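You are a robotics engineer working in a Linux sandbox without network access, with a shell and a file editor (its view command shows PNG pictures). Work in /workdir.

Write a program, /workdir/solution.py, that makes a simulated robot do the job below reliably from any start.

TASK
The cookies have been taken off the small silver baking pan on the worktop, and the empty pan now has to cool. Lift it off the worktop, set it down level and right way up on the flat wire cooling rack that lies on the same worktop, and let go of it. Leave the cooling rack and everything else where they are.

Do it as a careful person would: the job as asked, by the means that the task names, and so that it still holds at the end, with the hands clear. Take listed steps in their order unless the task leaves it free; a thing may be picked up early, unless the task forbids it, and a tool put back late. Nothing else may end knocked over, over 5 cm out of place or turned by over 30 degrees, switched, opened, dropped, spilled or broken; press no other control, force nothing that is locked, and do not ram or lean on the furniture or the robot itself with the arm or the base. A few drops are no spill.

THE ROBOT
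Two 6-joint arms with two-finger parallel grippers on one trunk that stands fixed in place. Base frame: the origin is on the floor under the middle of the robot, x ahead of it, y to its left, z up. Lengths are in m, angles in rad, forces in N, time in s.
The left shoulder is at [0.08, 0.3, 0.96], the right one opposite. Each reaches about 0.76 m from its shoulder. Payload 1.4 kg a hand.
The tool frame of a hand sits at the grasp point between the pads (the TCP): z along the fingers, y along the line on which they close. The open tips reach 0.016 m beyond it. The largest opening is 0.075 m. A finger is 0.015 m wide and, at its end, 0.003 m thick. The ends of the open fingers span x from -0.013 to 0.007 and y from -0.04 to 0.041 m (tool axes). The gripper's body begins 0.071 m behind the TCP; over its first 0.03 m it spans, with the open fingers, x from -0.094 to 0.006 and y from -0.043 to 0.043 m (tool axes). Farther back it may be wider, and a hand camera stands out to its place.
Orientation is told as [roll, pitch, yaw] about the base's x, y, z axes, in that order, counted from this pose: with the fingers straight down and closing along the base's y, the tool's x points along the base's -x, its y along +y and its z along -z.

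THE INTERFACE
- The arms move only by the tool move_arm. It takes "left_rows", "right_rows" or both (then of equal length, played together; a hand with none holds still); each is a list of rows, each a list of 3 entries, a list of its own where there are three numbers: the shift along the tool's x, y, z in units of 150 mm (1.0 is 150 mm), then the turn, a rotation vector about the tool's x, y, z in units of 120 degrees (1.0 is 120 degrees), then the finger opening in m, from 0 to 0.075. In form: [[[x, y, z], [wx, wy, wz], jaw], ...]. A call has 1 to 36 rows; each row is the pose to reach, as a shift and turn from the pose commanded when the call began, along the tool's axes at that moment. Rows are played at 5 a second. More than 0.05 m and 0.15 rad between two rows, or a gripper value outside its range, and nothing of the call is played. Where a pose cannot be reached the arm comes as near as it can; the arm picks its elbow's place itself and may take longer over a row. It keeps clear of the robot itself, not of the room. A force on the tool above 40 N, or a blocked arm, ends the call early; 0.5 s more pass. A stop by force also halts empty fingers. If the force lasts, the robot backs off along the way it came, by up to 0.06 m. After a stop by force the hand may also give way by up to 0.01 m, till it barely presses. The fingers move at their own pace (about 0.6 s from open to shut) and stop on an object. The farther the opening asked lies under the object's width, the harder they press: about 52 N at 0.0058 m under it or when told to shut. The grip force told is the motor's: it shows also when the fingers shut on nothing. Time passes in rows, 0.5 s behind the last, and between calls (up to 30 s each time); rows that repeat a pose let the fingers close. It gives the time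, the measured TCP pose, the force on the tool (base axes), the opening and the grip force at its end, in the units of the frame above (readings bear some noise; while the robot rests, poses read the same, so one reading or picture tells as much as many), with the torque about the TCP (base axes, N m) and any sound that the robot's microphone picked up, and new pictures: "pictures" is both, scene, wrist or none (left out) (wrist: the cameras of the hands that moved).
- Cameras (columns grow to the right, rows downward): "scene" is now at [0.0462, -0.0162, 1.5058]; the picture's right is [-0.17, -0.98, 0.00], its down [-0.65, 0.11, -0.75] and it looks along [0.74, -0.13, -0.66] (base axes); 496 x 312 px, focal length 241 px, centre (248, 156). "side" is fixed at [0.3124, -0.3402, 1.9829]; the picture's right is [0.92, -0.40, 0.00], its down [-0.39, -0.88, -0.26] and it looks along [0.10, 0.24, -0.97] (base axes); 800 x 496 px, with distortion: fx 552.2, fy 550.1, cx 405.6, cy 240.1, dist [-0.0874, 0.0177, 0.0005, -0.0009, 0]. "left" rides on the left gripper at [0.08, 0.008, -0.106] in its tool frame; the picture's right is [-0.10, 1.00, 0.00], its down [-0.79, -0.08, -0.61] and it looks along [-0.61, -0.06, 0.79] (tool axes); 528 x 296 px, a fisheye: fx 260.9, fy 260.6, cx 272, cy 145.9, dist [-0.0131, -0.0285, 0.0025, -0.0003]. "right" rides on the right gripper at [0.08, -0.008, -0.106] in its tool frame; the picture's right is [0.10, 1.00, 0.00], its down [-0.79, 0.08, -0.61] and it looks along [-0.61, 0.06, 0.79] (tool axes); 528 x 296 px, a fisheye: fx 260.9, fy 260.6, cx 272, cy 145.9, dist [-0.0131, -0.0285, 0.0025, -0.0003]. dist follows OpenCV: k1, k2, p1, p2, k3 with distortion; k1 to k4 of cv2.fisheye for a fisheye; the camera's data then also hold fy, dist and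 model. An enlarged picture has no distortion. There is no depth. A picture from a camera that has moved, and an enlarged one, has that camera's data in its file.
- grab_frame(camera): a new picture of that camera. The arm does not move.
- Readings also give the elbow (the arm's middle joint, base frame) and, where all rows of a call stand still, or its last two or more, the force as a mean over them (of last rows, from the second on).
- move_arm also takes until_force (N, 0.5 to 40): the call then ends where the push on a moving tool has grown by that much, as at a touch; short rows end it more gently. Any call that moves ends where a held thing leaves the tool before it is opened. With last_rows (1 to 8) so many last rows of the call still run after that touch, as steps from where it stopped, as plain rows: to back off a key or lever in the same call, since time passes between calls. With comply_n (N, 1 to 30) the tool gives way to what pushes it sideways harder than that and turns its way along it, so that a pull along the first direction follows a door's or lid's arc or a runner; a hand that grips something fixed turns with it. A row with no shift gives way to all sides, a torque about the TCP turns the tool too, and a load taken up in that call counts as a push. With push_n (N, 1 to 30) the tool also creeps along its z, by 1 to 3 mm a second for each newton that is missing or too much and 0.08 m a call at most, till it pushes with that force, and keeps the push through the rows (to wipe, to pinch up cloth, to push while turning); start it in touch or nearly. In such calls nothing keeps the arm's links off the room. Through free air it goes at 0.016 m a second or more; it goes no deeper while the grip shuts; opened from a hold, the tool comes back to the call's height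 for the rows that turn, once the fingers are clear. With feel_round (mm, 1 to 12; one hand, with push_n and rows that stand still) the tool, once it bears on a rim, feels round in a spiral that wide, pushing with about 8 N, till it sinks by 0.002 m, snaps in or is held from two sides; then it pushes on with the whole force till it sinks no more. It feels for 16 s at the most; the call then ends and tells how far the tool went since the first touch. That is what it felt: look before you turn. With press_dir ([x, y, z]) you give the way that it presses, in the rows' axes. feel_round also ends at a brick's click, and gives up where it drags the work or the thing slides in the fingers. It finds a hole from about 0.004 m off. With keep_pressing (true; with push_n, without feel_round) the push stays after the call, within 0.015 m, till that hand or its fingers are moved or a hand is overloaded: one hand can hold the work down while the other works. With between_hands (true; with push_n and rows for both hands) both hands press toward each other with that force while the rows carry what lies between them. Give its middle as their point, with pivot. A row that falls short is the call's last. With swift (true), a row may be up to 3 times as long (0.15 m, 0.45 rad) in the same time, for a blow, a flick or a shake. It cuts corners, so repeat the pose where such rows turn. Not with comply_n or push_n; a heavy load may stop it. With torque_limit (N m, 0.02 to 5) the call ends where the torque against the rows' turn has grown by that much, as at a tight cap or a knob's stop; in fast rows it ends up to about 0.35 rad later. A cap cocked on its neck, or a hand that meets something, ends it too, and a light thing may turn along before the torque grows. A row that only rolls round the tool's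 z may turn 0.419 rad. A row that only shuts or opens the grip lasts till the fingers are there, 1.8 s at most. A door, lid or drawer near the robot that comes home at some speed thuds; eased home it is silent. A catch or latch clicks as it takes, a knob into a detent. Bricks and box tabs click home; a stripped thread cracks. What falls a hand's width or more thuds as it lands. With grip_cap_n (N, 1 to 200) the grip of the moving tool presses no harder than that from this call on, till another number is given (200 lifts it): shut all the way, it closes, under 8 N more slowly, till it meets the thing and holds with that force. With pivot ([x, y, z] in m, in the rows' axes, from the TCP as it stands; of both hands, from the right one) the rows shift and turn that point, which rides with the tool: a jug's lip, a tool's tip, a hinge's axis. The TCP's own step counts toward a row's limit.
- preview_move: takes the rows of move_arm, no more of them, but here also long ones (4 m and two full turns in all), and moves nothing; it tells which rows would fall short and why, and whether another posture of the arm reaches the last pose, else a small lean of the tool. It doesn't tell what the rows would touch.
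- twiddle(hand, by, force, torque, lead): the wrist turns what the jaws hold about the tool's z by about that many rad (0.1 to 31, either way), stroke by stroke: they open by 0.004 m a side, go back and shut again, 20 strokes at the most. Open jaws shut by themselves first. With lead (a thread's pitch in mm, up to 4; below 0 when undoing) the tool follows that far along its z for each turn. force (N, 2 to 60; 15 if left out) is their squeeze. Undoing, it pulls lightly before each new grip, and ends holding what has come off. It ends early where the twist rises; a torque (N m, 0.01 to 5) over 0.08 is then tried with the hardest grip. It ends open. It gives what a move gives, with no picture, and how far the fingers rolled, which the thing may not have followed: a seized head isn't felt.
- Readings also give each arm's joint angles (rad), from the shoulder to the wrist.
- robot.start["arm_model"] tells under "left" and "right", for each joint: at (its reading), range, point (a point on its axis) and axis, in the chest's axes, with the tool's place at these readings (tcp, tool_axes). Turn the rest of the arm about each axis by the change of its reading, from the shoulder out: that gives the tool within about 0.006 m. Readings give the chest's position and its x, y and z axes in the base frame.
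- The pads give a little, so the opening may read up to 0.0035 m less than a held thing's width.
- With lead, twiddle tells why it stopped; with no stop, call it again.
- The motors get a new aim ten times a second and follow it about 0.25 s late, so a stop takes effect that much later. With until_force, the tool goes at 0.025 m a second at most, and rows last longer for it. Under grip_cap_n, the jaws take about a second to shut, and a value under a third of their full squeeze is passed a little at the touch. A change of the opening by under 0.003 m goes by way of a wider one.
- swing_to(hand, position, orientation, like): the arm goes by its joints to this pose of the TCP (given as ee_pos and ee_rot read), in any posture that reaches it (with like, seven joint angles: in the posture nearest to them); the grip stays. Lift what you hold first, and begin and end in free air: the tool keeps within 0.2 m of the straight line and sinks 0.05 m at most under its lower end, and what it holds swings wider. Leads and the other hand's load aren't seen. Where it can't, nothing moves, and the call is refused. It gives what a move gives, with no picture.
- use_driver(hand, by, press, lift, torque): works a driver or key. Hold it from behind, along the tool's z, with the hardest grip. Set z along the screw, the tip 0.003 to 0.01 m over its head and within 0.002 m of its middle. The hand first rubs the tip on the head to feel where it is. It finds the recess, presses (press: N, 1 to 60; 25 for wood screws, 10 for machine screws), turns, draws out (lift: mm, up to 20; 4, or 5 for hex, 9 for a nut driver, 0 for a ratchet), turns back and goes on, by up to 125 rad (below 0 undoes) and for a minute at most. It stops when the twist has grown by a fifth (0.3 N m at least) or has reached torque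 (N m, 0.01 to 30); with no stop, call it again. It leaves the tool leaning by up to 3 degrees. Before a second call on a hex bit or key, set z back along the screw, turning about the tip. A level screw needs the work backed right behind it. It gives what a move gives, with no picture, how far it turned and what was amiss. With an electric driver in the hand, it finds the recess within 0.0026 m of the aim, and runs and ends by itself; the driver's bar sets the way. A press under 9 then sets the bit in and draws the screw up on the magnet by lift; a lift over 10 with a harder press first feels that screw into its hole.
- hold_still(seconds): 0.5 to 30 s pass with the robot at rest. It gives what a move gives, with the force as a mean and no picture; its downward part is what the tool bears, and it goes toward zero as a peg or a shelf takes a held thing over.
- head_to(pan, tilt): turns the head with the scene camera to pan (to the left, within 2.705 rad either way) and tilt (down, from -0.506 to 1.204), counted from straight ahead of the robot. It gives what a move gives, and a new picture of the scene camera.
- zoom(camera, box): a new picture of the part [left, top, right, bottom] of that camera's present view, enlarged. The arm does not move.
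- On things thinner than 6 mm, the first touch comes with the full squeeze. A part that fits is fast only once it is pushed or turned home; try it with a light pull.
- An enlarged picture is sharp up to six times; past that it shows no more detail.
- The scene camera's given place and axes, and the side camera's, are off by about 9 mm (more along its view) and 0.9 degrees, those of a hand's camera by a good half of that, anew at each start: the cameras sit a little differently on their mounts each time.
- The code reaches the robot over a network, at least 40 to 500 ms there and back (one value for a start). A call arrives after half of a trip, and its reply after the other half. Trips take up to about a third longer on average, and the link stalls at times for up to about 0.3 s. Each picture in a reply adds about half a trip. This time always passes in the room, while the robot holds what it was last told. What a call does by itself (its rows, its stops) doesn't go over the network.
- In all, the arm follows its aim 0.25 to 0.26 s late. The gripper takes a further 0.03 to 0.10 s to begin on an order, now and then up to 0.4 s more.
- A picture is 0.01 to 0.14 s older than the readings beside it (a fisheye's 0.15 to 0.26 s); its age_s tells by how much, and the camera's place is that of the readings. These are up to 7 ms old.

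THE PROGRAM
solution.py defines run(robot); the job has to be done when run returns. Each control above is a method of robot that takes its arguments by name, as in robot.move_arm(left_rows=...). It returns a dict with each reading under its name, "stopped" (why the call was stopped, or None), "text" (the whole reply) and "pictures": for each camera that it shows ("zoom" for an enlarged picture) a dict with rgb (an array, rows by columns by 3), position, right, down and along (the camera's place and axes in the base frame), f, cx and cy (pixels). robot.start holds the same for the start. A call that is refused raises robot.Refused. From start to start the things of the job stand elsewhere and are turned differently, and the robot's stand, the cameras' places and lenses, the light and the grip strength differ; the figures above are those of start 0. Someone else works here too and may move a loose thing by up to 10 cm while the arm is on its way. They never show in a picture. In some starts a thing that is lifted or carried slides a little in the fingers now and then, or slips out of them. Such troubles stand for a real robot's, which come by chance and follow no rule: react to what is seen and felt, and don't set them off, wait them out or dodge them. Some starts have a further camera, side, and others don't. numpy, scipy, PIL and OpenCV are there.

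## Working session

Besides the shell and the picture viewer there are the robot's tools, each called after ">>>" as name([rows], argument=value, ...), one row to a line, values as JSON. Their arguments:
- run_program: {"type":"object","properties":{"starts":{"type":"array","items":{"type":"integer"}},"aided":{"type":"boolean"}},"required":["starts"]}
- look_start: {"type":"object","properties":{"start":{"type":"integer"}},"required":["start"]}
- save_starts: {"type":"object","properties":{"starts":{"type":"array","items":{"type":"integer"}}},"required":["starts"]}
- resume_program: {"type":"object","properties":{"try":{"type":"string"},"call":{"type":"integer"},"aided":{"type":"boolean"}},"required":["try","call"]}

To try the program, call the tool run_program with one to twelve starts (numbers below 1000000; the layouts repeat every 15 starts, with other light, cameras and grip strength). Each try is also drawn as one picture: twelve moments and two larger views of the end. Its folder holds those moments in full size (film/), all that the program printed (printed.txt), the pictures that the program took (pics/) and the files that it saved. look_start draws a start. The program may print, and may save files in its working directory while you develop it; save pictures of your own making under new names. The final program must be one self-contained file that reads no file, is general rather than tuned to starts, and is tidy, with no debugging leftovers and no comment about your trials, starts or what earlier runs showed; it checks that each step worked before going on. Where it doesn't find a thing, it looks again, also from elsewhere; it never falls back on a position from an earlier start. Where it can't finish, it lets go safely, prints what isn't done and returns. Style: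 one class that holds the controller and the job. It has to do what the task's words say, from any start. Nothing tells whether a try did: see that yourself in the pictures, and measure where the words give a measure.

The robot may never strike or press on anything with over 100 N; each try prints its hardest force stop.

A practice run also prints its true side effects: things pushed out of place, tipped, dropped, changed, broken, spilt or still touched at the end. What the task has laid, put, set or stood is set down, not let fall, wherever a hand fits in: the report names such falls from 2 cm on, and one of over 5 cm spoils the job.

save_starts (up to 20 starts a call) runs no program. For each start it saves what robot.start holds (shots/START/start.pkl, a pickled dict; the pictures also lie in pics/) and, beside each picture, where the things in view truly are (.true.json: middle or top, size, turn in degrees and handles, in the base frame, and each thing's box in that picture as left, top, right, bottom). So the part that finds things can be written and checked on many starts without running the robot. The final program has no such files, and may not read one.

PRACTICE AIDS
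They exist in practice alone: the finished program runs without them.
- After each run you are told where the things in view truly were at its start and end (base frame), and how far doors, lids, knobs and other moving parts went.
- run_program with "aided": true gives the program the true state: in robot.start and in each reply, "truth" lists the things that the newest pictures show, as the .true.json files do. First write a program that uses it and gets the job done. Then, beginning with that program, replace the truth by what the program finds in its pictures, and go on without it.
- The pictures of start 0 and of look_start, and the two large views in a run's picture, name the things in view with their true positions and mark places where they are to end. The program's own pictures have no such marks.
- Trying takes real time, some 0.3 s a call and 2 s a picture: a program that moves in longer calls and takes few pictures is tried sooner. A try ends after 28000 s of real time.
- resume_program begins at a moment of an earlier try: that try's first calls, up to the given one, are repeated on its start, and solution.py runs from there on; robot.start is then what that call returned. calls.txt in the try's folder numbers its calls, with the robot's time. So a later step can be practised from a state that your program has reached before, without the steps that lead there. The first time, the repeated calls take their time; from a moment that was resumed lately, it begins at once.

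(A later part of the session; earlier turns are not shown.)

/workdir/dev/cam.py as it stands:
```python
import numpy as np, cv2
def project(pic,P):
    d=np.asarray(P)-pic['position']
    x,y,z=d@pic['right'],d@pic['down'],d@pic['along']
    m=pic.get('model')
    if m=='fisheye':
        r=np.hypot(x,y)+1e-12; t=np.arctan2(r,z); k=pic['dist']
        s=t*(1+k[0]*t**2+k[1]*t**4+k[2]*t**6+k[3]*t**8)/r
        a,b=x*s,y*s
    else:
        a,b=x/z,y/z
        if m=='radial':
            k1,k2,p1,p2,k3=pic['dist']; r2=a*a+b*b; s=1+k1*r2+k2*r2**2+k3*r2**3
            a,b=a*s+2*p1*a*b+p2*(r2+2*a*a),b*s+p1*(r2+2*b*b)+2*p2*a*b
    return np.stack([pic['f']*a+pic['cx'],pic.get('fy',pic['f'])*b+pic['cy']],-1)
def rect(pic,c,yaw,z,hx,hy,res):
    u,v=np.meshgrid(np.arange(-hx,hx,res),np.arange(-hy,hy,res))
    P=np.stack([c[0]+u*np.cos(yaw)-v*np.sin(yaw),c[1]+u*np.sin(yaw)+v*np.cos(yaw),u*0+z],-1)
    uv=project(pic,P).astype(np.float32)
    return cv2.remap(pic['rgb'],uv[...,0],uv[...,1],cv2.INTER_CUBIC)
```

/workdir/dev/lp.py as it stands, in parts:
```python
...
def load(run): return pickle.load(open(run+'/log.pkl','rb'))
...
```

```bash
cd /workdir && cat dev/det.py dev/t3.py dev/fit.py dev/lp.py dev/mont.py
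```

```text
from fit import *
RES=0.002
def top(pic,img,z,mid,half):
    n=int(half/RES); u,v=(np.indices((2*n,2*n))[::-1]-n+.5)*RES
    return sample(img,project(pic,np.stack([u+mid[0],v+mid[1],0*u+z],-1)))
def mean(a,w,h):
    k=(int(w/RES/2)*2+1,int(h/RES/2)*2+1); ok=np.isfinite(a)
    return cv2.blur(np.where(ok,a,0).astype(np.float32),k,borderType=cv2.BORDER_CONSTANT),cv2.blur(ok.astype(np.float32),k,borderType=cv2.BORDER_CONSTANT)
def avg(a,w,h,least=0.5):
    s,n=mean(a,w,h); return np.where(n>least,s/np.maximum(n,1e-6),np.nan).astype(np.float32)
def shift(a,dx,dy): return np.roll(a,(-round(dy/RES),-round(dx/RES)),(0,1))
def scan(pic,img,z,mid,half,rate,yaws):
    T=top(pic,img,z,mid,half); n=len(T); out=[]
    for yaw in yaws:
        M=cv2.getRotationMatrix2D(((n-1)/2,(n-1)/2),np.degrees(yaw),1)
        V=cv2.warpAffine(T,M,(n,n),borderValue=np.nan)
        S=np.nan_to_num(rate(V),nan=-1); j,i=np.unravel_index(np.argmax(S),S.shape)
        out.append((float(S[j,i]),np.r_[mid,z]+rv(U*yaw)@[(i-(n-1)/2)*RES,(j-(n-1)/2)*RES,0],yaw))
    return sorted(out,key=lambda o:-o[0])
def lines(V,order):
    dx=cv2.blur(cv2.Sobel(V,cv2.CV_32F,order,0,ksize=1),(1,1)); dy=cv2.Sobel(V,cv2.CV_32F,0,order,ksize=1)
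    k=np.ones((9,1),np.float32)/9
    ex=np.abs(cv2.filter2D(dx,-1,k)); ey=np.abs(cv2.filter2D(dy,-1,k.T))
    return ex,ey
def rate_pan(V):
    ex,ey=lines(V,1); ex=ex/(ex+0.1); ey=ey/(ey+0.1)
    a,b=avg(ex,0.006,0.14),avg(ey,0.2,0.006)
    sides=np.stack([shift(a,0.128,0),shift(a,-0.128,0),shift(b,0,0.098),shift(b,0,-0.098)])
    return 0.5*sides.mean(0)+0.5*sides.min(0)-1.5*avg(np.maximum(ex,ey),0.19,0.13)
def rate_rack(V):
    ex,ey=lines(V,2); out=0
    ex=ex/(ex+0.04); ey=ey/(ey+0.04)
    e=0.7*avg(ex,0.0126,0.002,0.7)+0.3*avg(ey,0.002,0.0126,0.7)
    s,n=mean(e-0.3,0.40,0.26)
    return s
import sys,glob,time; sys.path.insert(0,'dev')
from lp import *; from det import *; from base import *
import warnings; warnings.simplefilter('ignore')
np.set_printoptions(precision=1,suppress=True,linewidth=200)
ims=[]
for run in ['runs/008_start5','runs/008_start8','runs/008_start9','runs/008_start14']:
    L=load(run); heads=[r for t,r in L if t=='head']
    for k in (0,1):
        pan=thing(heads[k],'small baking pan'); rack=thing(heads[k],'cooling rack')
        pic=pics(L,'tileR' if k==0 else 'tileL')[k]; img=usable(pic); t0=time.time()
        c=scan(pic,img,0.933+0.018*k,[0.6,-0.25 if k==0 else 0.2],0.42,rate_pan,np.radians(np.arange(0,180,3)))
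        other=[o for o in c if np.linalg.norm(o[1]-c[0][1])>0.05][0]
        print(run[-7:],k,'pan %.2f (other %.2f)'%(c[0][0],other[0]),(c[0][1]-pan['centre'])[:2]*1e3,(np.degrees(c[0][2])-pan['yaw']+90)%180-90,'%.1fs'%(time.time()-t0),end=' ')
        p,R,x,q=fit(pic,img,c[0][1]-U*0.023,rv(U*c[0][2]),0.01,[0.02,0.02,0.04],c[0][1],spans=(0.012,0.006))
        print('fit',(p+U*0.0125-pan['centre'])*1e3,np.degrees(x[3:]),'%.2f %.2f'%(q['rim'],q['floor']),pan['tilt'],end=' | ')
        pic=pics(L,'tileL')[k]; img=usable(pic)
        if k: cv2.fillPoly(img,[np.rint(project(pic,(RIM[0].reshape(-1,3)*[1.05,1.07,1])@R.T+p)).astype(np.int32)],np.nan)
        c=scan(pic,img,0.927,[0.6,0.2],0.42,rate_rack,np.radians(np.arange(0,180,2)))
        print('rack %.2f'%c[0][0],(c[0][1]-rack['centre'])[:2]*1e3,(np.degrees(c[0][2])-rack['yaw']+90)%180-90)
        T=top(pic,img,0.927,[0.6,0.2],0.3); n=len(T); V=cv2.warpAffine(T,cv2.getRotationMatrix2D(((n-1)/2,(n-1)/2),np.degrees(c[0][2]),1),(n,n),borderValue=np.nan)
        ex,ey=lines(V,2); ex=ex/(ex+0.04); ey=ey/(ey+0.04)
        if k==0: ims+= [np.nan_to_num((V-4)*160).clip(0,255).astype(np.uint8),np.nan_to_num(avg(ex,0.0126,0.002,0.7)*255).astype(np.uint8),np.nan_to_num(ey*255).astype(np.uint8)]
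mont(ims,'pics/m0.png',6,300)
import numpy as np, cv2
from scipy.spatial.transform import Rotation as Rot
from scipy.ndimage import gaussian_filter1d, uniform_filter1d
from cam import project
def rv(v): return Rot.from_rotvec(v).as_matrix()
U=np.array([0,0,1.])
def unit(v): return v/np.linalg.norm(v,axis=-1,keepdims=True)
def outline(hx,hy,r,z,piece=0.025,per=8):
    """pieces x points: position, outward normal"""
    P=[];N=[];S=[]
    for k in range(4):
        a,b=(hx,hy) if k%2==0 else (hy,hx); Z=rv(U*k*np.pi/2)
        n=int(round(2*(b-r)/piece)); t=((np.arange(n*per)+.5)/(n*per)*2-1)*(b-r)
        P.append(np.stack([0*t+a,t,0*t+z],1)@Z.T); N.append(np.tile(Z[:,0],(len(t),1))); S+=[k]*n
        if r>0.015:
            w=(np.arange(2*per)+.5)/(2*per)*np.pi/2; nn=np.stack([np.cos(w),np.sin(w),0*w],1)
            P.append(([a-r,b-r,z]+r*nn)@Z.T); N.append(nn@Z.T); S+=[-1]*2
    return np.vstack(P).reshape(-1,per,3),np.vstack(N).reshape(-1,per,3),np.array(S)
BEAD=0.00225
RIM=outline(0.13-BEAD,0.10-BEAD,0.03-BEAD,0.025-BEAD)
FLOOR=outline(0.113,0.0825,0.012,0.0015)
def sample(img,uv):
    sh=uv.shape[:-1]; uv=(uv.reshape(sh[0],-1,2)-0.5).astype(np.float32)
    return cv2.remap(img,uv[...,0],uv[...,1],cv2.INTER_LINEAR,borderValue=np.nan).reshape(sh)
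def usable(pic,gap=None):
    g=pic['rgb'].astype(np.float32).mean(2)
    img=np.log(g+20)
    if gap is not None:
        h,w=g.shape; yy,xx=np.mgrid[:h,:w]
        sm=cv2.GaussianBlur(g,(0,0),1.5)
        level=np.median(sm[h-25:h-5,w//2-60:w//2+60])
        zone=(yy>95)&(np.abs(xx-w/2)<gap*930+25+(yy-95)*0.75)
        bad=(zone&(sm<level*1.3+14))|(yy>250)|(np.hypot(xx-pic['cx'],yy-pic['cy'])>262)
        img[cv2.dilate(bad.astype(np.uint8),np.ones((5,5),np.uint8))>0]=np.nan
    return img
def strips(pic,img,p,R,curve,offs):
    P=curve[0]@R.T+p; T=np.cross(U,curve[1])@R.T
    v=P-pic['position']; s=unit(np.cross(T,v)); s*=np.sign((s*(curve[1]@R.T)).sum(-1,keepdims=True).mean(1,keepdims=True))
    Q=P[:,:,None]+s[:,:,None]*offs[:,None]
    I=sample(img,project(pic,Q))
    I[(v@pic['along'])<0.02]=np.nan
    return I,P.mean(1),unit(s.mean(1)),np.linalg.norm(v,axis=-1).mean(1)
def draw(pic,p,R,im=None,col=(0,0,255),scale=1):
    if im is None: im=cv2.resize(pic['rgb'][...,::-1].copy(),None,fx=scale,fy=scale,interpolation=cv2.INTER_CUBIC)
    for C in (RIM,FLOOR):
        for u,v in project(pic,C[0][:,::3].reshape(-1,3)@R.T+p):
            if abs(u)<2000 and abs(v)<2000: cv2.circle(im,(int((u*scale-.5)*4),int((v*scale-.5)*4)),3,col,-1,cv2.LINE_AA,2)
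    return im
STEP=0.0005
def evidence(pic,img,p,R,span):
    offs=np.arange(-round(span/STEP)-16,round(span/STEP)+17)*STEP
    tabs=[];Ps=[];Ss=[];kind=[]
    for ci,curve in enumerate((RIM,FLOOR)):
        I,P,S,dist=strips(pic,img,p,R,curve,offs)
        G=np.gradient(I,axis=2); ok=np.isfinite(G)
        g=np.where(ok,G,0).sum(1)/np.maximum(ok.sum(1),1); seen=ok.mean(1)>0.55
        px=dist/pic['f']/STEP
        g=np.stack([gaussian_filter1d(a,max(0.6,0.5*k)) for a,k in zip(g,px)])
        e=np.abs(g)*np.maximum(px,1.5)[:,None]
        e=e/(e+0.035)
        e=np.where(seen,e,np.nan)
        def sh(k): return np.roll(e,-k,1)
        if ci==0:
            t=0.3*(sh(4)+sh(-4))+0.4*np.mean([sh(k) for k in (-2,0,2)],0)-0.4*np.mean([sh(k) for k in (9,12,-9,-12)],0)
        else:
            t=0.6*(np.mean([sh(k) for k in (-3,-1,1,3)],0)-0.4*np.mean([sh(k) for k in (10,14,-10,-14)],0))
            n=curve[1].mean(1)@R.T; wall=-n*np.cos(0.52)+R[:,2]*np.sin(0.52)
            t[(wall*unit(pic['position']-P)).sum(1)<0.2]=np.nan
        tabs.append(t[:,16:-16]); Ps.append(P); Ss.append(S); kind+=[ci]*len(P)
    return np.vstack(tabs),np.vstack(Ps),np.vstack(Ss),np.array(kind)
def fit(pic,img,p,R,sig_t,sig_r,about,spans=(0.03,0.012,0.006),rng=np.random.default_rng(0),N=6000):
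    sig=np.r_[np.broadcast_to(sig_t,3),np.broadcast_to(sig_r,3)]; x0=np.zeros(6)
    p0,R0=p,R
    for span in spans:
        tab,P,S,kind=evidence(pic,img,p,R,span); c=tab.shape[1]//2
        keep=np.isfinite(tab).any(1); T=np.nan_to_num(tab[keep],nan=0.08)
        J=np.hstack([S,np.cross(P-about-x0[:3],S)])[keep]/STEP*sig
        rows=np.arange(len(T))
        def value(X,T):
            idx=np.clip(np.rint(X@J.T+c).astype(int),0,2*c)
            return T[rows,idx].sum(1)-0.25*((X+x0/sig)**2).sum(1)
        H=J.T@J/len(J)
        def noise(n,size):
            L=np.linalg.cholesky(np.linalg.inv(H/(size/STEP)**2*6+np.eye(6)))
            return rng.standard_normal((n,6))@L.T
        X=noise(N,span*0.6); size=span*0.25
        while size>0.0003:
            Ts=gaussian_filter1d(T,size/STEP*0.5,axis=1); Ts[:,[0,-1]]=0
            X=X[np.argsort(-value(X,Ts))[:N//20]]
            X=np.vstack([X,np.repeat(X,19,0)+noise(len(X)*19,size)]); size*=0.7
        v=value(X,T); x0=x0+X[np.argmax(v)]*sig
        D=rv(x0[3:]); p=about+x0[:3]+D@(p0-about); R=D@R0
    tab,P,S,kind=evidence(pic,img,p,R,0.001); t=tab[:,2]
    return p,R,x0,dict(total=np.nansum(t),rim=np.nanmean(t[kind==0]),floor=np.nanmean(t[kind==1]),n=int(np.isfinite(t[kind==0]).sum()))
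import pickle,sys
sys.path.insert(0,'dev')
from mont import mont
def load(run): return pickle.load(open(run+'/log.pkl','rb'))
def pics(L,tag,cam=None):
    return [p for t,r in L if t==tag for c,p in r.get('pictures',{}).items() if cam is None or c in cam]
W=('left','right')
import sys,cv2,numpy as np
def mont(ims,out,cols=3,w=620,labels=None):
    ims=[cv2.imread(i) if isinstance(i,str) else i for i in ims]
    ims=[cv2.cvtColor(i,cv2.COLOR_GRAY2BGR) if i.ndim==2 else i for i in ims]
    ims=[cv2.resize(i,(w,int(i.shape[0]*w/i.shape[1])),interpolation=cv2.INTER_AREA if i.shape[1]>w else cv2.INTER_CUBIC) for i in ims]
    if labels:
        for i,l in zip(ims,labels): cv2.putText(i,str(l),(4,16),0,0.5,(0,0,255),1,cv2.LINE_AA)
    rows=[]
    for k in range(0,len(ims),cols):
        r=ims[k:k+cols]; h=max(i.shape[0] for i in r)
        r=[np.pad(i,((0,h-i.shape[0]),(0,0),(0,0))) for i in r]
        r=np.hstack(r); rows.append(np.pad(r,((0,0),(0,w*cols-r.shape[1]),(0,0))))
    cv2.imwrite(out,np.vstack(rows))
if __name__=='__main__':
    fs=sys.argv[4:]
    mont(fs,sys.argv[1],int(sys.argv[2]),int(sys.argv[3]),[f.split('/')[1][-10:]+' '+f.split('/')[-1] for f in fs])
```

```bash
cd /workdir && cat dev/exp2.py dev/mount.py dev/hand.py dev/feas2.py
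```

```text
import itertools
U=np.array([0,0,1.])
def grasp(k,flip,phi,off=0,al=np.radians(30)):
    n=np.array([np.cos(k*np.pi/2),np.sin(k*np.pi/2),0]); t=np.cross(U,n)
    d=-(n*np.sin(al)+U*np.cos(al)); y=flip*(n*np.cos(al)-U*np.sin(al))
    R=np.column_stack([np.cross(y,d),y,d])@rv([0,phi,0])
    bead=n*((0.13 if k%2==0 else 0.1)-0.0023)+U*0.0227+t*off
    return bead,R,d
def marg(arm,p,R):
    q,e=arm.ik(p,R,it=30)
    m=np.minimum(q-arm.lo,arm.lim[:,1]-q).min(1)
    return np.where(e<0.002,m,-e*10),q
def play(s,hand,P,Rs,jaw,tag,**kw):
    p0,R0=pose_of(s.r,hand)
    rows=[[(R0.T@(p-p0)/0.15).tolist(),(Rot.from_matrix(R0.T@R).as_rotvec()/np.radians(120)).tolist(),jaw] for p,R in zip(P,Rs)]
    s.keep(tag,s.robot.move_arm(**{hand+'_rows':rows},**kw)); s.show(tag,hand)
def travel(s,arm,hand,p,R,jaw,tag,**kw):
    q0=np.array(s.r[hand+'_joint angles'])[arm.used]; q1=arm.ik(p[None],R[None])[0][0]
    for n in range(3,37):
        P,Rs,_,_=arm.fk(q0+np.linspace(0,1,n+1)[:,None]*(q1-q0))
        if np.linalg.norm(np.diff(P,axis=0),axis=1).max()<0.035 and (Rot.from_matrix(Rs[1:])*Rot.from_matrix(Rs[:-1]).inv()).magnitude().max()<0.12: break
    play(s,hand,P[1:],Rs[1:],jaw,tag,**kw)
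def closeup(s,tag,P):
    uv=project(s.scene,np.array(P)); lo=np.maximum(uv.min(0),0); hi=np.minimum(uv.max(0),[496,312])
    s.keep(tag,s.robot.zoom(camera='scene',box=[int(lo[0]),int(lo[1]),int(hi[0]),int(hi[1])]))
def around(c,h): return [np.array(c)+[a*h,b*h,0] for a in(-1,1) for b in (-1,1)]
def tr(s):
    p=thing(s.r,'small baking pan')
    if 0: print('      pan',p['centre'],p['yaw'],'tilt',p['tilt'],p['foot_top_z'])
    return p
def run(robot):
    s=Dev(robot); s.keep('start',robot.start); arms={h:Arm(robot.start,h) for h in('left','right')}
    def park(h):
        g=1 if h=='left' else -1
        travel(s,arms[h],h,np.array([0.25,g*0.45,1.0]),rv([0,0,g*0.65])@rv([0,-0.4,0])@DOWN,0.075,'park',pictures='wrist')
    for h in arms: park(h)
    s.scene=s.keep('head',robot.head_to(pan=0,tilt=0.85))['pictures']['scene']
    pan=tr(s); rack=thing(s.r,'cooling rack')
    closeup(s,'tileL',[[x,y,0.92] for x in(0.36,0.88) for y in(-0.08,0.5)])
    closeup(s,'tileR',[[x,y,0.92] for x in(0.36,0.88) for y in(0.08,-0.5)])
    closeup(s,'pan',around(pan['centre'],0.17)); closeup(s,'rack',around(rack['centre'],0.22))
    best=None
    rng=np.random.default_rng(int(robot.start['pictures']['scene']['f']*10))
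    PHI=[(-30,),(-20,-30),(-10,-20),(0,-10,-20)][rng.integers(4)]; SIDE=rng.random()<0.5
    for hand,arm in arms.items():
        C=list(itertools.product(range(4),(1,-1),PHI))
        G=[grasp(k,f,np.radians(ph)) for k,f,ph in C]; gp=np.array([g[0] for g in G]); gR=np.array([g[1] for g in G])
        def at(c,yaw,z):
            Z=rv([0,0,np.radians(yaw)]); return gp@Z.T+[c[0],c[1],z],Z@gR
        p,R=at(pan['centre'],pan['yaw'],0.91)
        m0=np.minimum(marg(arm,p,R)[0],marg(arm,p+0.05*U,R)[0])
        for turn in (0,90,180,270):
            yr=np.radians(rack['yaw']); 
            for sh in (-0.03,0,0.03):
                c=np.array(rack['centre'][:2])+sh*np.array([np.cos(yr),np.sin(yr)])
                m1=marg(arm,*at(c,rack['yaw']+turn,0.955))[0]
                for i,cc in enumerate(C):
                    nx=np.cos(np.radians(pan['yaw']+90*cc[0])); rot=abs((rack['yaw']+turn-pan['yaw']+180)%360-180)
                    sc=min(m0[i],m1[i],0.4)+0.003*cc[2]-(1 if nx>0.2 or (p[i,0]>0.58 and hand=='right') else 0)+(0.2 if (nx>-0.6)==SIDE else 0)-abs(sh)-(0.5 if rot>45 else 0)
                    if best is None or sc>best[0]: best=(sc,hand,cc,G[i],c,rack['yaw']+turn)
    print('plan',best[:3],best[4:])
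    _,hand,cc,(bead,gR,d),c,yawp=best; arm=arms[hand]
    s.keep('plan',dict(hand=hand,cc=cc,bead=bead,gR=gR,d=d))
    def target(back):
        nonlocal pan
        pan=thing(s.r,'small baking pan') or pan
        Z=rv([0,0,np.radians(pan['yaw'])]); return Z@(bead-d*back)+[*pan['centre'][:2],0.91],Z@gR
    def side(tag):
        sp=robot.start['pictures'].get('side')
        if sp is None: return
        uv=project(sp,np.array(around((thing(s.r,'small baking pan') or pan)['centre'],0.16))); lo=np.maximum(uv.min(0),0); hi=np.minimum(uv.max(0),[800,496])
        s.keep('side_'+tag,robot.zoom(camera='side',box=[int(lo[0]),int(lo[1]),int(hi[0]),int(hi[1])]))
    side('flat')
    travel(s,arm,hand,*target(0.09),0.075,'view',pictures='both')
    s.move(hand,*target(0.05),0.075,tag='v2',pictures='wrist')
    s.move(hand,*target(0.04),0.04,tag='v3',pictures='wrist')
    s.move(hand,*target(0.035),0.04,tag='v4',pictures='wrist')
    s.move(hand,*target(0.012),0.03,step=0.01,tag='v5',pictures='wrist')
    Z=rv([0,0,np.radians(pan['yaw'])]); pf,Rf=pose_of(s.r,hand)
    for i in range(10):
        p0=pose_of(s.r,hand)[0]
        s.rel(hand,Z@d*0.004,0.02,tag='down',pictures='wrist' if i%2 else 'none')
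        if i>0 and (pose_of(s.r,hand)[0]-p0)@(Z@d)<0.0012: break
    s.rel(hand,-Z@d*0.004,0.02,tag='ease',pictures='wrist')
    s.rel(hand,[0,0,0],0.0,hold=3,tag='shut',pictures='wrist')
    s.keep('shutzoom',robot.zoom(camera=hand,box=[215,70,315,170]))
    p1=pose_of(s.r,hand)[0]
    n=Z@np.array([np.cos(cc[0]*np.pi/2),np.sin(cc[0]*np.pi/2),0]); up=rv(np.cross(U,n)*np.radians(3))
    for dz in (0.02,0.04,0.055,0.055):
        s.move(hand,p1+U*dz,up@Rf,0.0,step=0.008,astep=0.03,tag='lift',pictures='wrist')
    side('held'); pan=tr(s) or pan
    closeup(s,'held',around(pan['centre'],0.17)); pan=tr(s) or pan
    p0,R0=pose_of(s.r,hand); c0=np.array(pan['centre']); rot=np.radians((yawp-pan['yaw']+180)%360-180)
    if pan['foot_top_z'][0]<0.935:
        s.move(hand,p0+U*(0.945-pan['foot_top_z'][0]),R0,0.0,tag='lift',pictures='wrist'); p0,R0=pose_of(s.r,hand)
    T=np.linspace(0,1,31)[1:]; Zs=rv(np.outer(T**2*rot,U))
    C=c0+np.stack([T**2*(c[0]-c0[0]),T*(c[1]-c0[1]),0*T],1)
    play(s,hand,C+Zs@(p0-c0),Zs@R0,0.0,'carry',pictures='both'); pan=tr(s) or pan
    side('over'); closeup(s,'held2',around(pan['centre'],0.2))
    for i in range(14):
        z0=s.r[hand+'_ee_pos'][2]
        s.rel(hand,[0,0,-0.008],0.0,tag='lower',pictures='wrist')
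        if i>2 and z0-s.r[hand+'_ee_pos'][2]<0.003: break
    s.rel(hand,[0,0,0],0.018,hold=2,tag='open',pictures='wrist')
    s.rel(hand,-rv([0,0,np.radians(yawp)])@d*0.07,0.018,n=5,tag='away',pictures='wrist')
    s.rel(hand,[0,0,0.02],0.075,n=2,hold=1,tag='away',pictures='wrist')
    park(hand)
    s.scene=s.keep('head',robot.grab_frame(camera='scene'))['pictures']['scene']
    closeup(s,'tileL',[[x,y,0.92] for x in(0.36,0.88) for y in(-0.08,0.5)])
    closeup(s,'tileR',[[x,y,0.92] for x in(0.36,0.88) for y in(0.08,-0.5)])
    closeup(s,'rack',around(rack['centre'],0.22))
    s.save()
Dev.show=lambda *a: None
import sys; sys.path.insert(0,'dev')
from fit import *; from base import pose_of
import pickle
from scipy.optimize import minimize
def toolpic(pic,p,R):
    return dict(pic,position=R.T@(pic['position']-p),right=R.T@pic['right'],down=R.T@pic['down'],along=R.T@pic['along'])
def grads(pic):
    g=cv2.GaussianBlur(np.log(pic['rgb'].astype(np.float32).mean(2)+10),(0,0),1.0)
    return cv2.Sobel(g,cv2.CV_32F,1,0)/8,cv2.Sobel(g,cv2.CV_32F,0,1)/8
def edge(F,gap,counts=(8,8,8,4,4,8,8)):
    P=[];T=[]
    for side in (1,-1):
        K=(F+[0,gap/2,0])*[1,side,1]
        if side<0: K=K[::-1]; c=counts[::-1]
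        else: c=counts
        for a,b,n in zip(K[:-1],K[1:],c):
            P.append(a+np.outer((np.arange(n)+.5)/n,b-a)); T.append(np.tile(unit(b-a),(n,1)))
    return np.vstack(P),np.vstack(T)
def score(tp,G,P,T,D):
    t=unit(project(tp,P+T*1e-4)-project(tp,P)); uv=project(tp,P-D[:,None])
    g=np.nan_to_num(-sample(G[0],uv)*t[:,1]+sample(G[1],uv)*t[:,0])
    return (g/(np.abs(g)+0.06)).mean(1)
def grid(n,s): return (np.indices((2*n+1,)*3).reshape(3,-1).T-n)*s
def solve(tp,G,F,gap,d=None):
    P,T=edge(F,gap)
    for n,s in ((12,0.001),(4,0.0003)) if d is None else ((4,0.0003),):
        D=grid(n,s)+(0 if d is None else d); v=score(tp,G,P,T,D); d=D[np.argmax(v)]
    return d,v.max()
if __name__=='__main__':
    data=[]
    for s in range(35):
        d=pickle.load(open(f'shots/{s}/start.pkl','rb'))
        for h in ('left','right'):
            data.append((toolpic(d['pictures'][h],*pose_of(d,h)),grads(d['pictures'][h]),d[h+'_finger_gap']))
    F=np.array([[.007,.019,-.03],[.007,.011,-.015],[.007,.006,0],[.007,.003,.016],[.007,0.0005,.016],[-.004,0,.016],[-.02,0,-.002],[-.035,0,-.025]])
    free=[(0,1),(1,1),(2,1),(3,1),(3,0),(4,1),(5,1),(6,1),(7,1),(5,0)]
    for it in range(7):
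        res=[solve(tp,G,F,gap) for tp,G,gap in data]; D=np.array([r[0] for r in res]); S=np.array([r[1] for r in res])
        good=S>np.percentile(S,10); m=D[good].mean(0); m[1]=0
        print(it,S.mean().round(3),S.min().round(3),(D[good].mean(0)*1e3).round(1),(D[good].std(0)*1e3).round(1))
        F=F-m; D=D-m
        def mk(x):
            K=F.copy()
            for (i,j),v in zip(free,x): K[i,j]+=v*1e-3
            K[4,0]=K[3,0]; return K
        f=lambda x:-np.mean([score(tp,G,*edge(mk(x),gap),d[None])[0] for (tp,G,gap),d in list(zip(data,D))[it%2::2]+list(zip(data,D))[1-it%2::4]])+1e-4*x@x
        F=mk(minimize(f,np.zeros(len(free)),method='Powell',options=dict(maxfev=250,xtol=0.05)).x)
    np.set_printoptions(suppress=True); print(F.round(4).tolist()); np.save('dev/F.npy',F)
    res=[solve(tp,G,F,gap) for tp,G,gap in data]
    print(np.sort([r[1] for r in res]).round(2)); D=np.array([r[0] for r in res])*1e3; print(D.mean(0),D.std(0),np.abs(D).max(0))
    ims=[]
    for i in list(np.argsort([r[1] for r in res])[:4])+[16,17,10,11]:
        tp,G,gap=data[i]; im=cv2.resize(tp['rgb'][...,::-1],None,fx=3,fy=3,interpolation=cv2.INTER_CUBIC)
        for u,v in project(tp,edge(F,gap)[0]-res[i][0]): cv2.circle(im,(int(u*3),int(v*3)),1,(0,0,255),-1)
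        ims.append(im[270:630,420:1200])
    from mont import mont; mont(ims[:2]+ims[4:6],'pics/m0.png',2,780)
from mount import *
F=np.array([[0.0048, 0.0173, -0.0324], [0.0048, 0.0106, -0.0174], [0.0048, 0.0064, -0.0024], [0.0063, 0.0025, 0.0136], [0.0063, 0, 0.0136], [-0.0066, 0.0, 0.0136], [-0.0222, 0.0004, -0.0044], [-0.0372, 0.0005, -0.0274]])
def mount_of(start,h):
    return solve(toolpic(start['pictures'][h],*pose_of(start,h)),grads(start['pictures'][h]),F,start[h+'_finger_gap'])[0]
def wrist(r,h,d):
    pic=r['pictures'][h]; p,R=pose_of(r,h); pic=dict(pic,position=pic['position']+R@d)
    g=pic['rgb'].astype(np.float32).mean(2); img=np.log(g+20); H,W=g.shape
    bad=np.zeros((H,W),np.uint8); gap=r[h+'_finger_gap']
    K=np.vstack([[[0.005,0.031,-0.058],[0.005,0.027,-0.05]],F,[[-0.07,0,-0.07]]])
    for side in (1,-1):
        uv=project(pic,((K+[0,gap/2,0])*[1,side,1])@R.T+p); uv=np.vstack([uv,[uv[-1,0],H],[uv[0,0],H]])
        cv2.fillPoly(bad,[np.rint(uv-.5).astype(np.int32)],1)
    yy,xx=np.mgrid[:H,:W]
    bad[(yy>project(pic,R@[0.005,0,-0.06]+p)[1])&(abs(xx-W/2)<150)|(np.hypot(xx-pic['cx'],yy-pic['cy'])>262)]=1
    img[cv2.dilate(bad,np.ones((7,7),np.uint8))>0]=np.nan
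    return pic,img
import sys; sys.path.insert(0,'dev')
from kin import *; import pickle,json,itertools,time
np.set_printoptions(precision=2,suppress=True,linewidth=200)
U=np.array([0,0,1.])
def grasp(k,flip,phi,off,al=np.radians(30)):
    n=np.array([np.cos(k*np.pi/2),np.sin(k*np.pi/2),0]); t=np.cross(U,n)
    d=-(n*np.sin(al)+U*np.cos(al)); y=flip*(n*np.cos(al)-U*np.sin(al))
    R=np.column_stack([np.cross(y,d),y,d])@rv([0,phi,0])
    p=n*((0.13 if k%2==0 else 0.1)-0.005)+U*0.02+t*off
    return p,R
def marg(arm,p,R):
    q,e=arm.ik(p,R,it=30)
    m=np.minimum(q-arm.lo,arm.lim[:,1]-q).min(1)
    return np.where(e<0.002,m,-e*10),q
for s in range(15):
    d=pickle.load(open(f'shots/{s}/start.pkl','rb'))
    T=json.load(open(f'shots/{s}/pics/000_scene.true.json'))['things']
    pan=[o for o in T if 'pan' in o['name']][0]; rack=[o for o in T if 'rack' in o['name'] and 'centre' in o][0]
    res=[]
    for hand in ('left','right'):
        arm=Arm(d,hand)
        C=list(itertools.product(range(4),(1,-1),(-30,-22,-15,-8,0,8,15),(-0.02,0,0.02)))
        G=[grasp(k,f,np.radians(ph),o) for k,f,ph,o in C]; gp=np.array([g[0] for g in G]); gR=np.array([g[1] for g in G])
        def at(c,yaw,z):
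            Z=rv([0,0,np.radians(yaw)]); return gp@Z.T+[c[0],c[1],z],Z@gR
        p,R=at(pan['centre'],pan['yaw'],0.91)
        m0,q0=marg(arm,p,R)
        m0=np.minimum(m0,marg(arm,p+0.04*U,R)[0])
        for turn in (0,180,90,270):
          for dy in (-6,0,6):
            for sh in (-0.045,0,0.045):
                yr=np.radians(rack['yaw']); c=np.array(rack['centre'][:2])+sh*np.array([np.cos(yr),np.sin(yr)])
                p,R=at(c,rack['yaw']+turn+dy,0.928+0.025)
                m1,q1=marg(arm,p,R)
                rot=(rack['yaw']+turn+dy-pan['yaw']+180)%360-180
                for i,cc in enumerate(C):
                    res.append((min(m0[i],m1[i]),hand,cc,round((pan['yaw']+cc[0]*90+180)%360-180),rot,sh,m0[i],m1[i],turn%180,q0[i],q1[i]))
    print(s,pan['centre'][:2],pan['yaw'],rack['centre'][:2],rack['yaw'])
    res.sort(key=lambda r:-r[0]); seen=set()
    if s in (0,1,3,7,8,10,12,13):
      for r in res:
        key=(r[1],r[2][0],r[8])
        if key in seen or r[0]<0.02: continue
        seen.add(key)
        print('    %s %s %s flip %d phi %d off %.2f normal %d rot %d sh %.2f  m %.2f %.2f'%('CROSS' if r[8] else 'along',r[1],'long' if r[2][0]%2 else 'short',r[2][1],r[2][2],r[2][3],r[3],r[4],r[5],r[6],r[7]),r[9],r[10])
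```

```bash
cd /workdir && sed -i 's/dx=cv2.blur(cv2.Sobel(V,cv2.CV_32F,order,0,ksize=1),(1,1))/dx=cv2.Sobel(V,cv2.CV_32F,order,0,ksize=1)/' dev/det.py && python3 dev/t3.py
```

```text
_start5 0 pan 0.40 (other 0.02) [ -3. -13.] 1.0 0.4s fit [-4.1 -9.8  4.4] [-0.4  0.2 -0.8] 0.64 0.40 0 | rack 0.17 [ -8. -10.] 0.0
_start5 1 pan 0.38 (other 0.09) [-10.4  -7.2] 0.0 0.4s fit [-2.4 -8.  -4.4] [-0.3 -0.2  0.8] 0.58 0.32 0 | rack 0.08 [-12. -10.] 0.0
_start8 0 pan 0.29 (other 0.04) [-23.4   7.1] -1.0 0.4s fit [-2.1  5.7 -8.2] [-0.2  0.1  1.8] 0.61 0.38 0 | rack 0.23 [-17.   1.] 0.0
_start8 1 pan 0.36 (other 0.17) [-33.   1.] 2.0 0.5s fit [-24.4   3.1   2.6] [ 0.8 -1.  -3.1] 0.47 0.28 5 | rack 0.18 [-19.1  -3.7] 1.0
_start9 0 pan 0.30 (other 0.07) [-9. -2.] 2.0 0.3s fit [-8.6 -2.1  1.9] [-0.   0.4 -1.8] 0.60 0.41 0 | rack 0.23 [-10.   5.] 0.0
_start9 1 pan 0.37 (other 0.10) [-8.9  3.1] 2.0 0.3s fit [-10.3   1.9   5.5] [ 0.5 -0.1 -1.1] 0.60 0.32 0 | rack 0.10 [-12.   5.] 0.0
start14 0 pan 0.34 (other 0.03) [-14.1  12.2] 1.0 0.3s fit [-19.9  12.6   8.6] [0.8 0.6 0. ] 0.63 0.37 0 | rack 0.27 [-19.  20.] 0.0Traceback (most recent call last):
  File "/workdir/dev/t3.py", line 12, in <module>
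    other=[o for o in c if np.linalg.norm(o[1]-c[0][1])>0.05][0]
          ~~~~~~~~~~~~~~~~~~~~~~~~~~~~~~~~~~~~~~~~~~~~~~~~~~~^^^
IndexError: list index out of range
```

```bash
cd /workdir && python3 dev/mont.py pics/m0.png 4 480 $(for s in 0 1 2 3 4 5 6 7 8 9 10 11 12 13 14; do echo shots/$s/pics/000_side.png; done) && python3 - <<'E'
import json
for s in range(15):
    T=json.load(open(f'shots/{s}/pics/000_side.true.json'))['things']
    out=[]
    for o in T:
        c=o.get('centre',o.get('top'))
        out.append('%s %s %s'%(o['name'][:12],[round(v,3) for v in c] if c else None,o.get('yaw')))
    print(s,' | '.join(out))
E
```

```text
0 small baking [0.521, -0.295, 0.922] 71.0 | cooling rack [0.59, 0.09, 0.928] 0.0 | cooling rack [0.59, 0.09, 0.919] 0.0 | dish cloth [0.602, 0.558, 0.911] None | top supply c [0.663, 0.428, 0.787] None | mini oven ti [0.653, -0.622, 1.004] None | right supply [0.465, -0.475, 0.515] None | mini oven te [0.653, -0.622, 1.102] None
1 small baking [0.528, -0.103, 0.922] -85.0 | cooling rack [0.619, 0.18, 0.928] 0.0 | cooling rack [0.619, 0.18, 0.919] 0.0 | dish cloth [0.602, 0.508, 0.911] None | top supply c [0.663, 0.378, 0.787] None | mini oven do [0.667, -0.451, 1.053] None | second suppl [0.663, 0.378, 0.641] None | left supply  [0.465, -0.118, 0.515] None
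2 small baking [0.655, -0.119, 0.922] -166.0 | cooling rack [0.599, 0.165, 0.928] 1.0 | cooling rack [0.599, 0.165, 0.919] 1.0 | dish cloth [0.602, 0.508, 0.911] None | top supply c [0.663, 0.378, 0.787] None | mini oven do [0.667, -0.451, 1.053] None | second suppl [0.663, 0.378, 0.641] None | left supply  [0.465, -0.118, 0.515] None
3 small baking [0.543, -0.168, 0.922] 64.0 | cooling rack [0.59, 0.143, 0.928] 0.0 | cooling rack [0.59, 0.143, 0.919] 0.0 | mini oven do [0.667, -0.351, 1.053] None | top supply c [0.663, 0.478, 0.787] None | right supply [0.465, -0.425, 0.515] None | dish cloth [0.602, 0.608, 0.911] None
4 small baking [0.519, -0.227, 0.922] 81.0 | cooling rack [0.554, 0.163, 0.928] -108.0 | cooling rack [0.554, 0.163, 0.919] -108.0 | top supply c [0.663, 0.428, 0.787] None | dish cloth [0.602, 0.558, 0.911] None | mini oven do [0.667, -0.401, 1.053] None | right supply [0.465, -0.475, 0.515] None
5 small baking [0.53, -0.298, 0.922] 89.0 | cooling rack [0.591, 0.107, 0.928] -90.0 | cooling rack [0.591, 0.107, 0.919] -90.0 | dish cloth [0.602, 0.508, 0.911] None | top supply c [0.663, 0.378, 0.787] None | mini oven do [0.667, -0.451, 1.053] None | second suppl [0.663, 0.378, 0.641] None | left supply  [0.465, -0.118, 0.515] None
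6 small baking [0.532, -0.114, 0.922] 163.0 | cooling rack [0.56, 0.214, 0.928] -2.0 | dish cloth [0.602, 0.558, 0.911] None | mini oven do [0.667, -0.401, 1.053] None | cooling rack [0.56, 0.214, 0.919] -2.0 | right supply [0.465, -0.475, 0.515] None
7 small baking [0.534, -0.229, 0.922] -91.0 | cooling rack [0.575, 0.061, 0.928] -2.0 | dish cloth [0.602, 0.458, 0.911] None | cooling rack [0.575, 0.061, 0.919] -2.0 | top supply c [0.663, 0.328, 0.787] None | left supply  [0.465, -0.168, 0.515] None | second suppl [0.663, 0.328, 0.641] None | mini oven do [0.667, -0.501, 1.053] None
8 small baking [0.565, -0.095, 0.922] 82.0 | cooling rack [0.59, 0.238, 0.928] 0.0 | cooling rack [0.59, 0.238, 0.919] 0.0 | mini oven do [0.667, -0.351, 1.053] None | top supply c [0.663, 0.478, 0.787] None | right supply [0.465, -0.425, 0.515] None | dish cloth [0.602, 0.608, 0.911] None
9 small baking [0.53, -0.221, 0.922] -92.0 | cooling rack [0.555, 0.184, 0.928] 90.0 | cooling rack [0.555, 0.184, 0.919] 90.0 | dish cloth [0.602, 0.558, 0.911] None | top supply c [0.663, 0.428, 0.787] None | mini oven do [0.667, -0.401, 1.053] None | right supply [0.465, -0.475, 0.515] None | second suppl [0.663, 0.428, 0.641] None
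10 small baking [0.532, -0.213, 0.922] -93.0 | cooling rack [0.59, 0.102, 0.928] 0.0 | cooling rack [0.59, 0.102, 0.919] 0.0 | dish cloth [0.602, 0.508, 0.911] None | top supply c [0.663, 0.378, 0.787] None | mini oven do [0.667, -0.451, 1.053] None | left supply  [0.465, -0.118, 0.515] None | second suppl [0.663, 0.378, 0.641] None
11 small baking [0.504, -0.248, 0.922] -90.0 | cooling rack [0.552, 0.147, 0.928] 71.0 | cooling rack [0.552, 0.147, 0.919] 71.0 | mini oven do [0.667, -0.351, 1.053] None | top supply c [0.663, 0.478, 0.787] None | right supply [0.465, -0.425, 0.515] None | dish cloth [0.602, 0.608, 0.911] None
12 small baking [0.654, -0.121, 0.922] 18.0 | cooling rack [0.59, 0.196, 0.928] 0.0 | cooling rack [0.59, 0.196, 0.919] 0.0 | top supply c [0.663, 0.428, 0.787] None | dish cloth [0.602, 0.558, 0.911] None | mini oven do [0.667, -0.401, 1.053] None | right supply [0.465, -0.475, 0.515] None | second suppl [0.663, 0.428, 0.641] None
13 small baking [0.549, -0.145, 0.922] 80.0 | cooling rack [0.59, 0.163, 0.928] 0.0 | cooling rack [0.59, 0.163, 0.919] 0.0 | top supply c [0.663, 0.428, 0.787] None | dish cloth [0.602, 0.558, 0.911] None | mini oven do [0.667, -0.401, 1.053] None | right supply [0.465, -0.475, 0.515] None | second suppl [0.663, 0.428, 0.641] None
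14 small baking [0.534, -0.127, 0.922] 149.0 | cooling rack [0.59, 0.187, 0.928] 0.0 | cooling rack [0.59, 0.187, 0.919] 0.0 | mini oven do [0.667, -0.351, 1.053] None | top supply c [0.663, 0.478, 0.787] None | right supply [0.465, -0.425, 0.515] None | dish cloth [0.602, 0.608, 0.911] None
```

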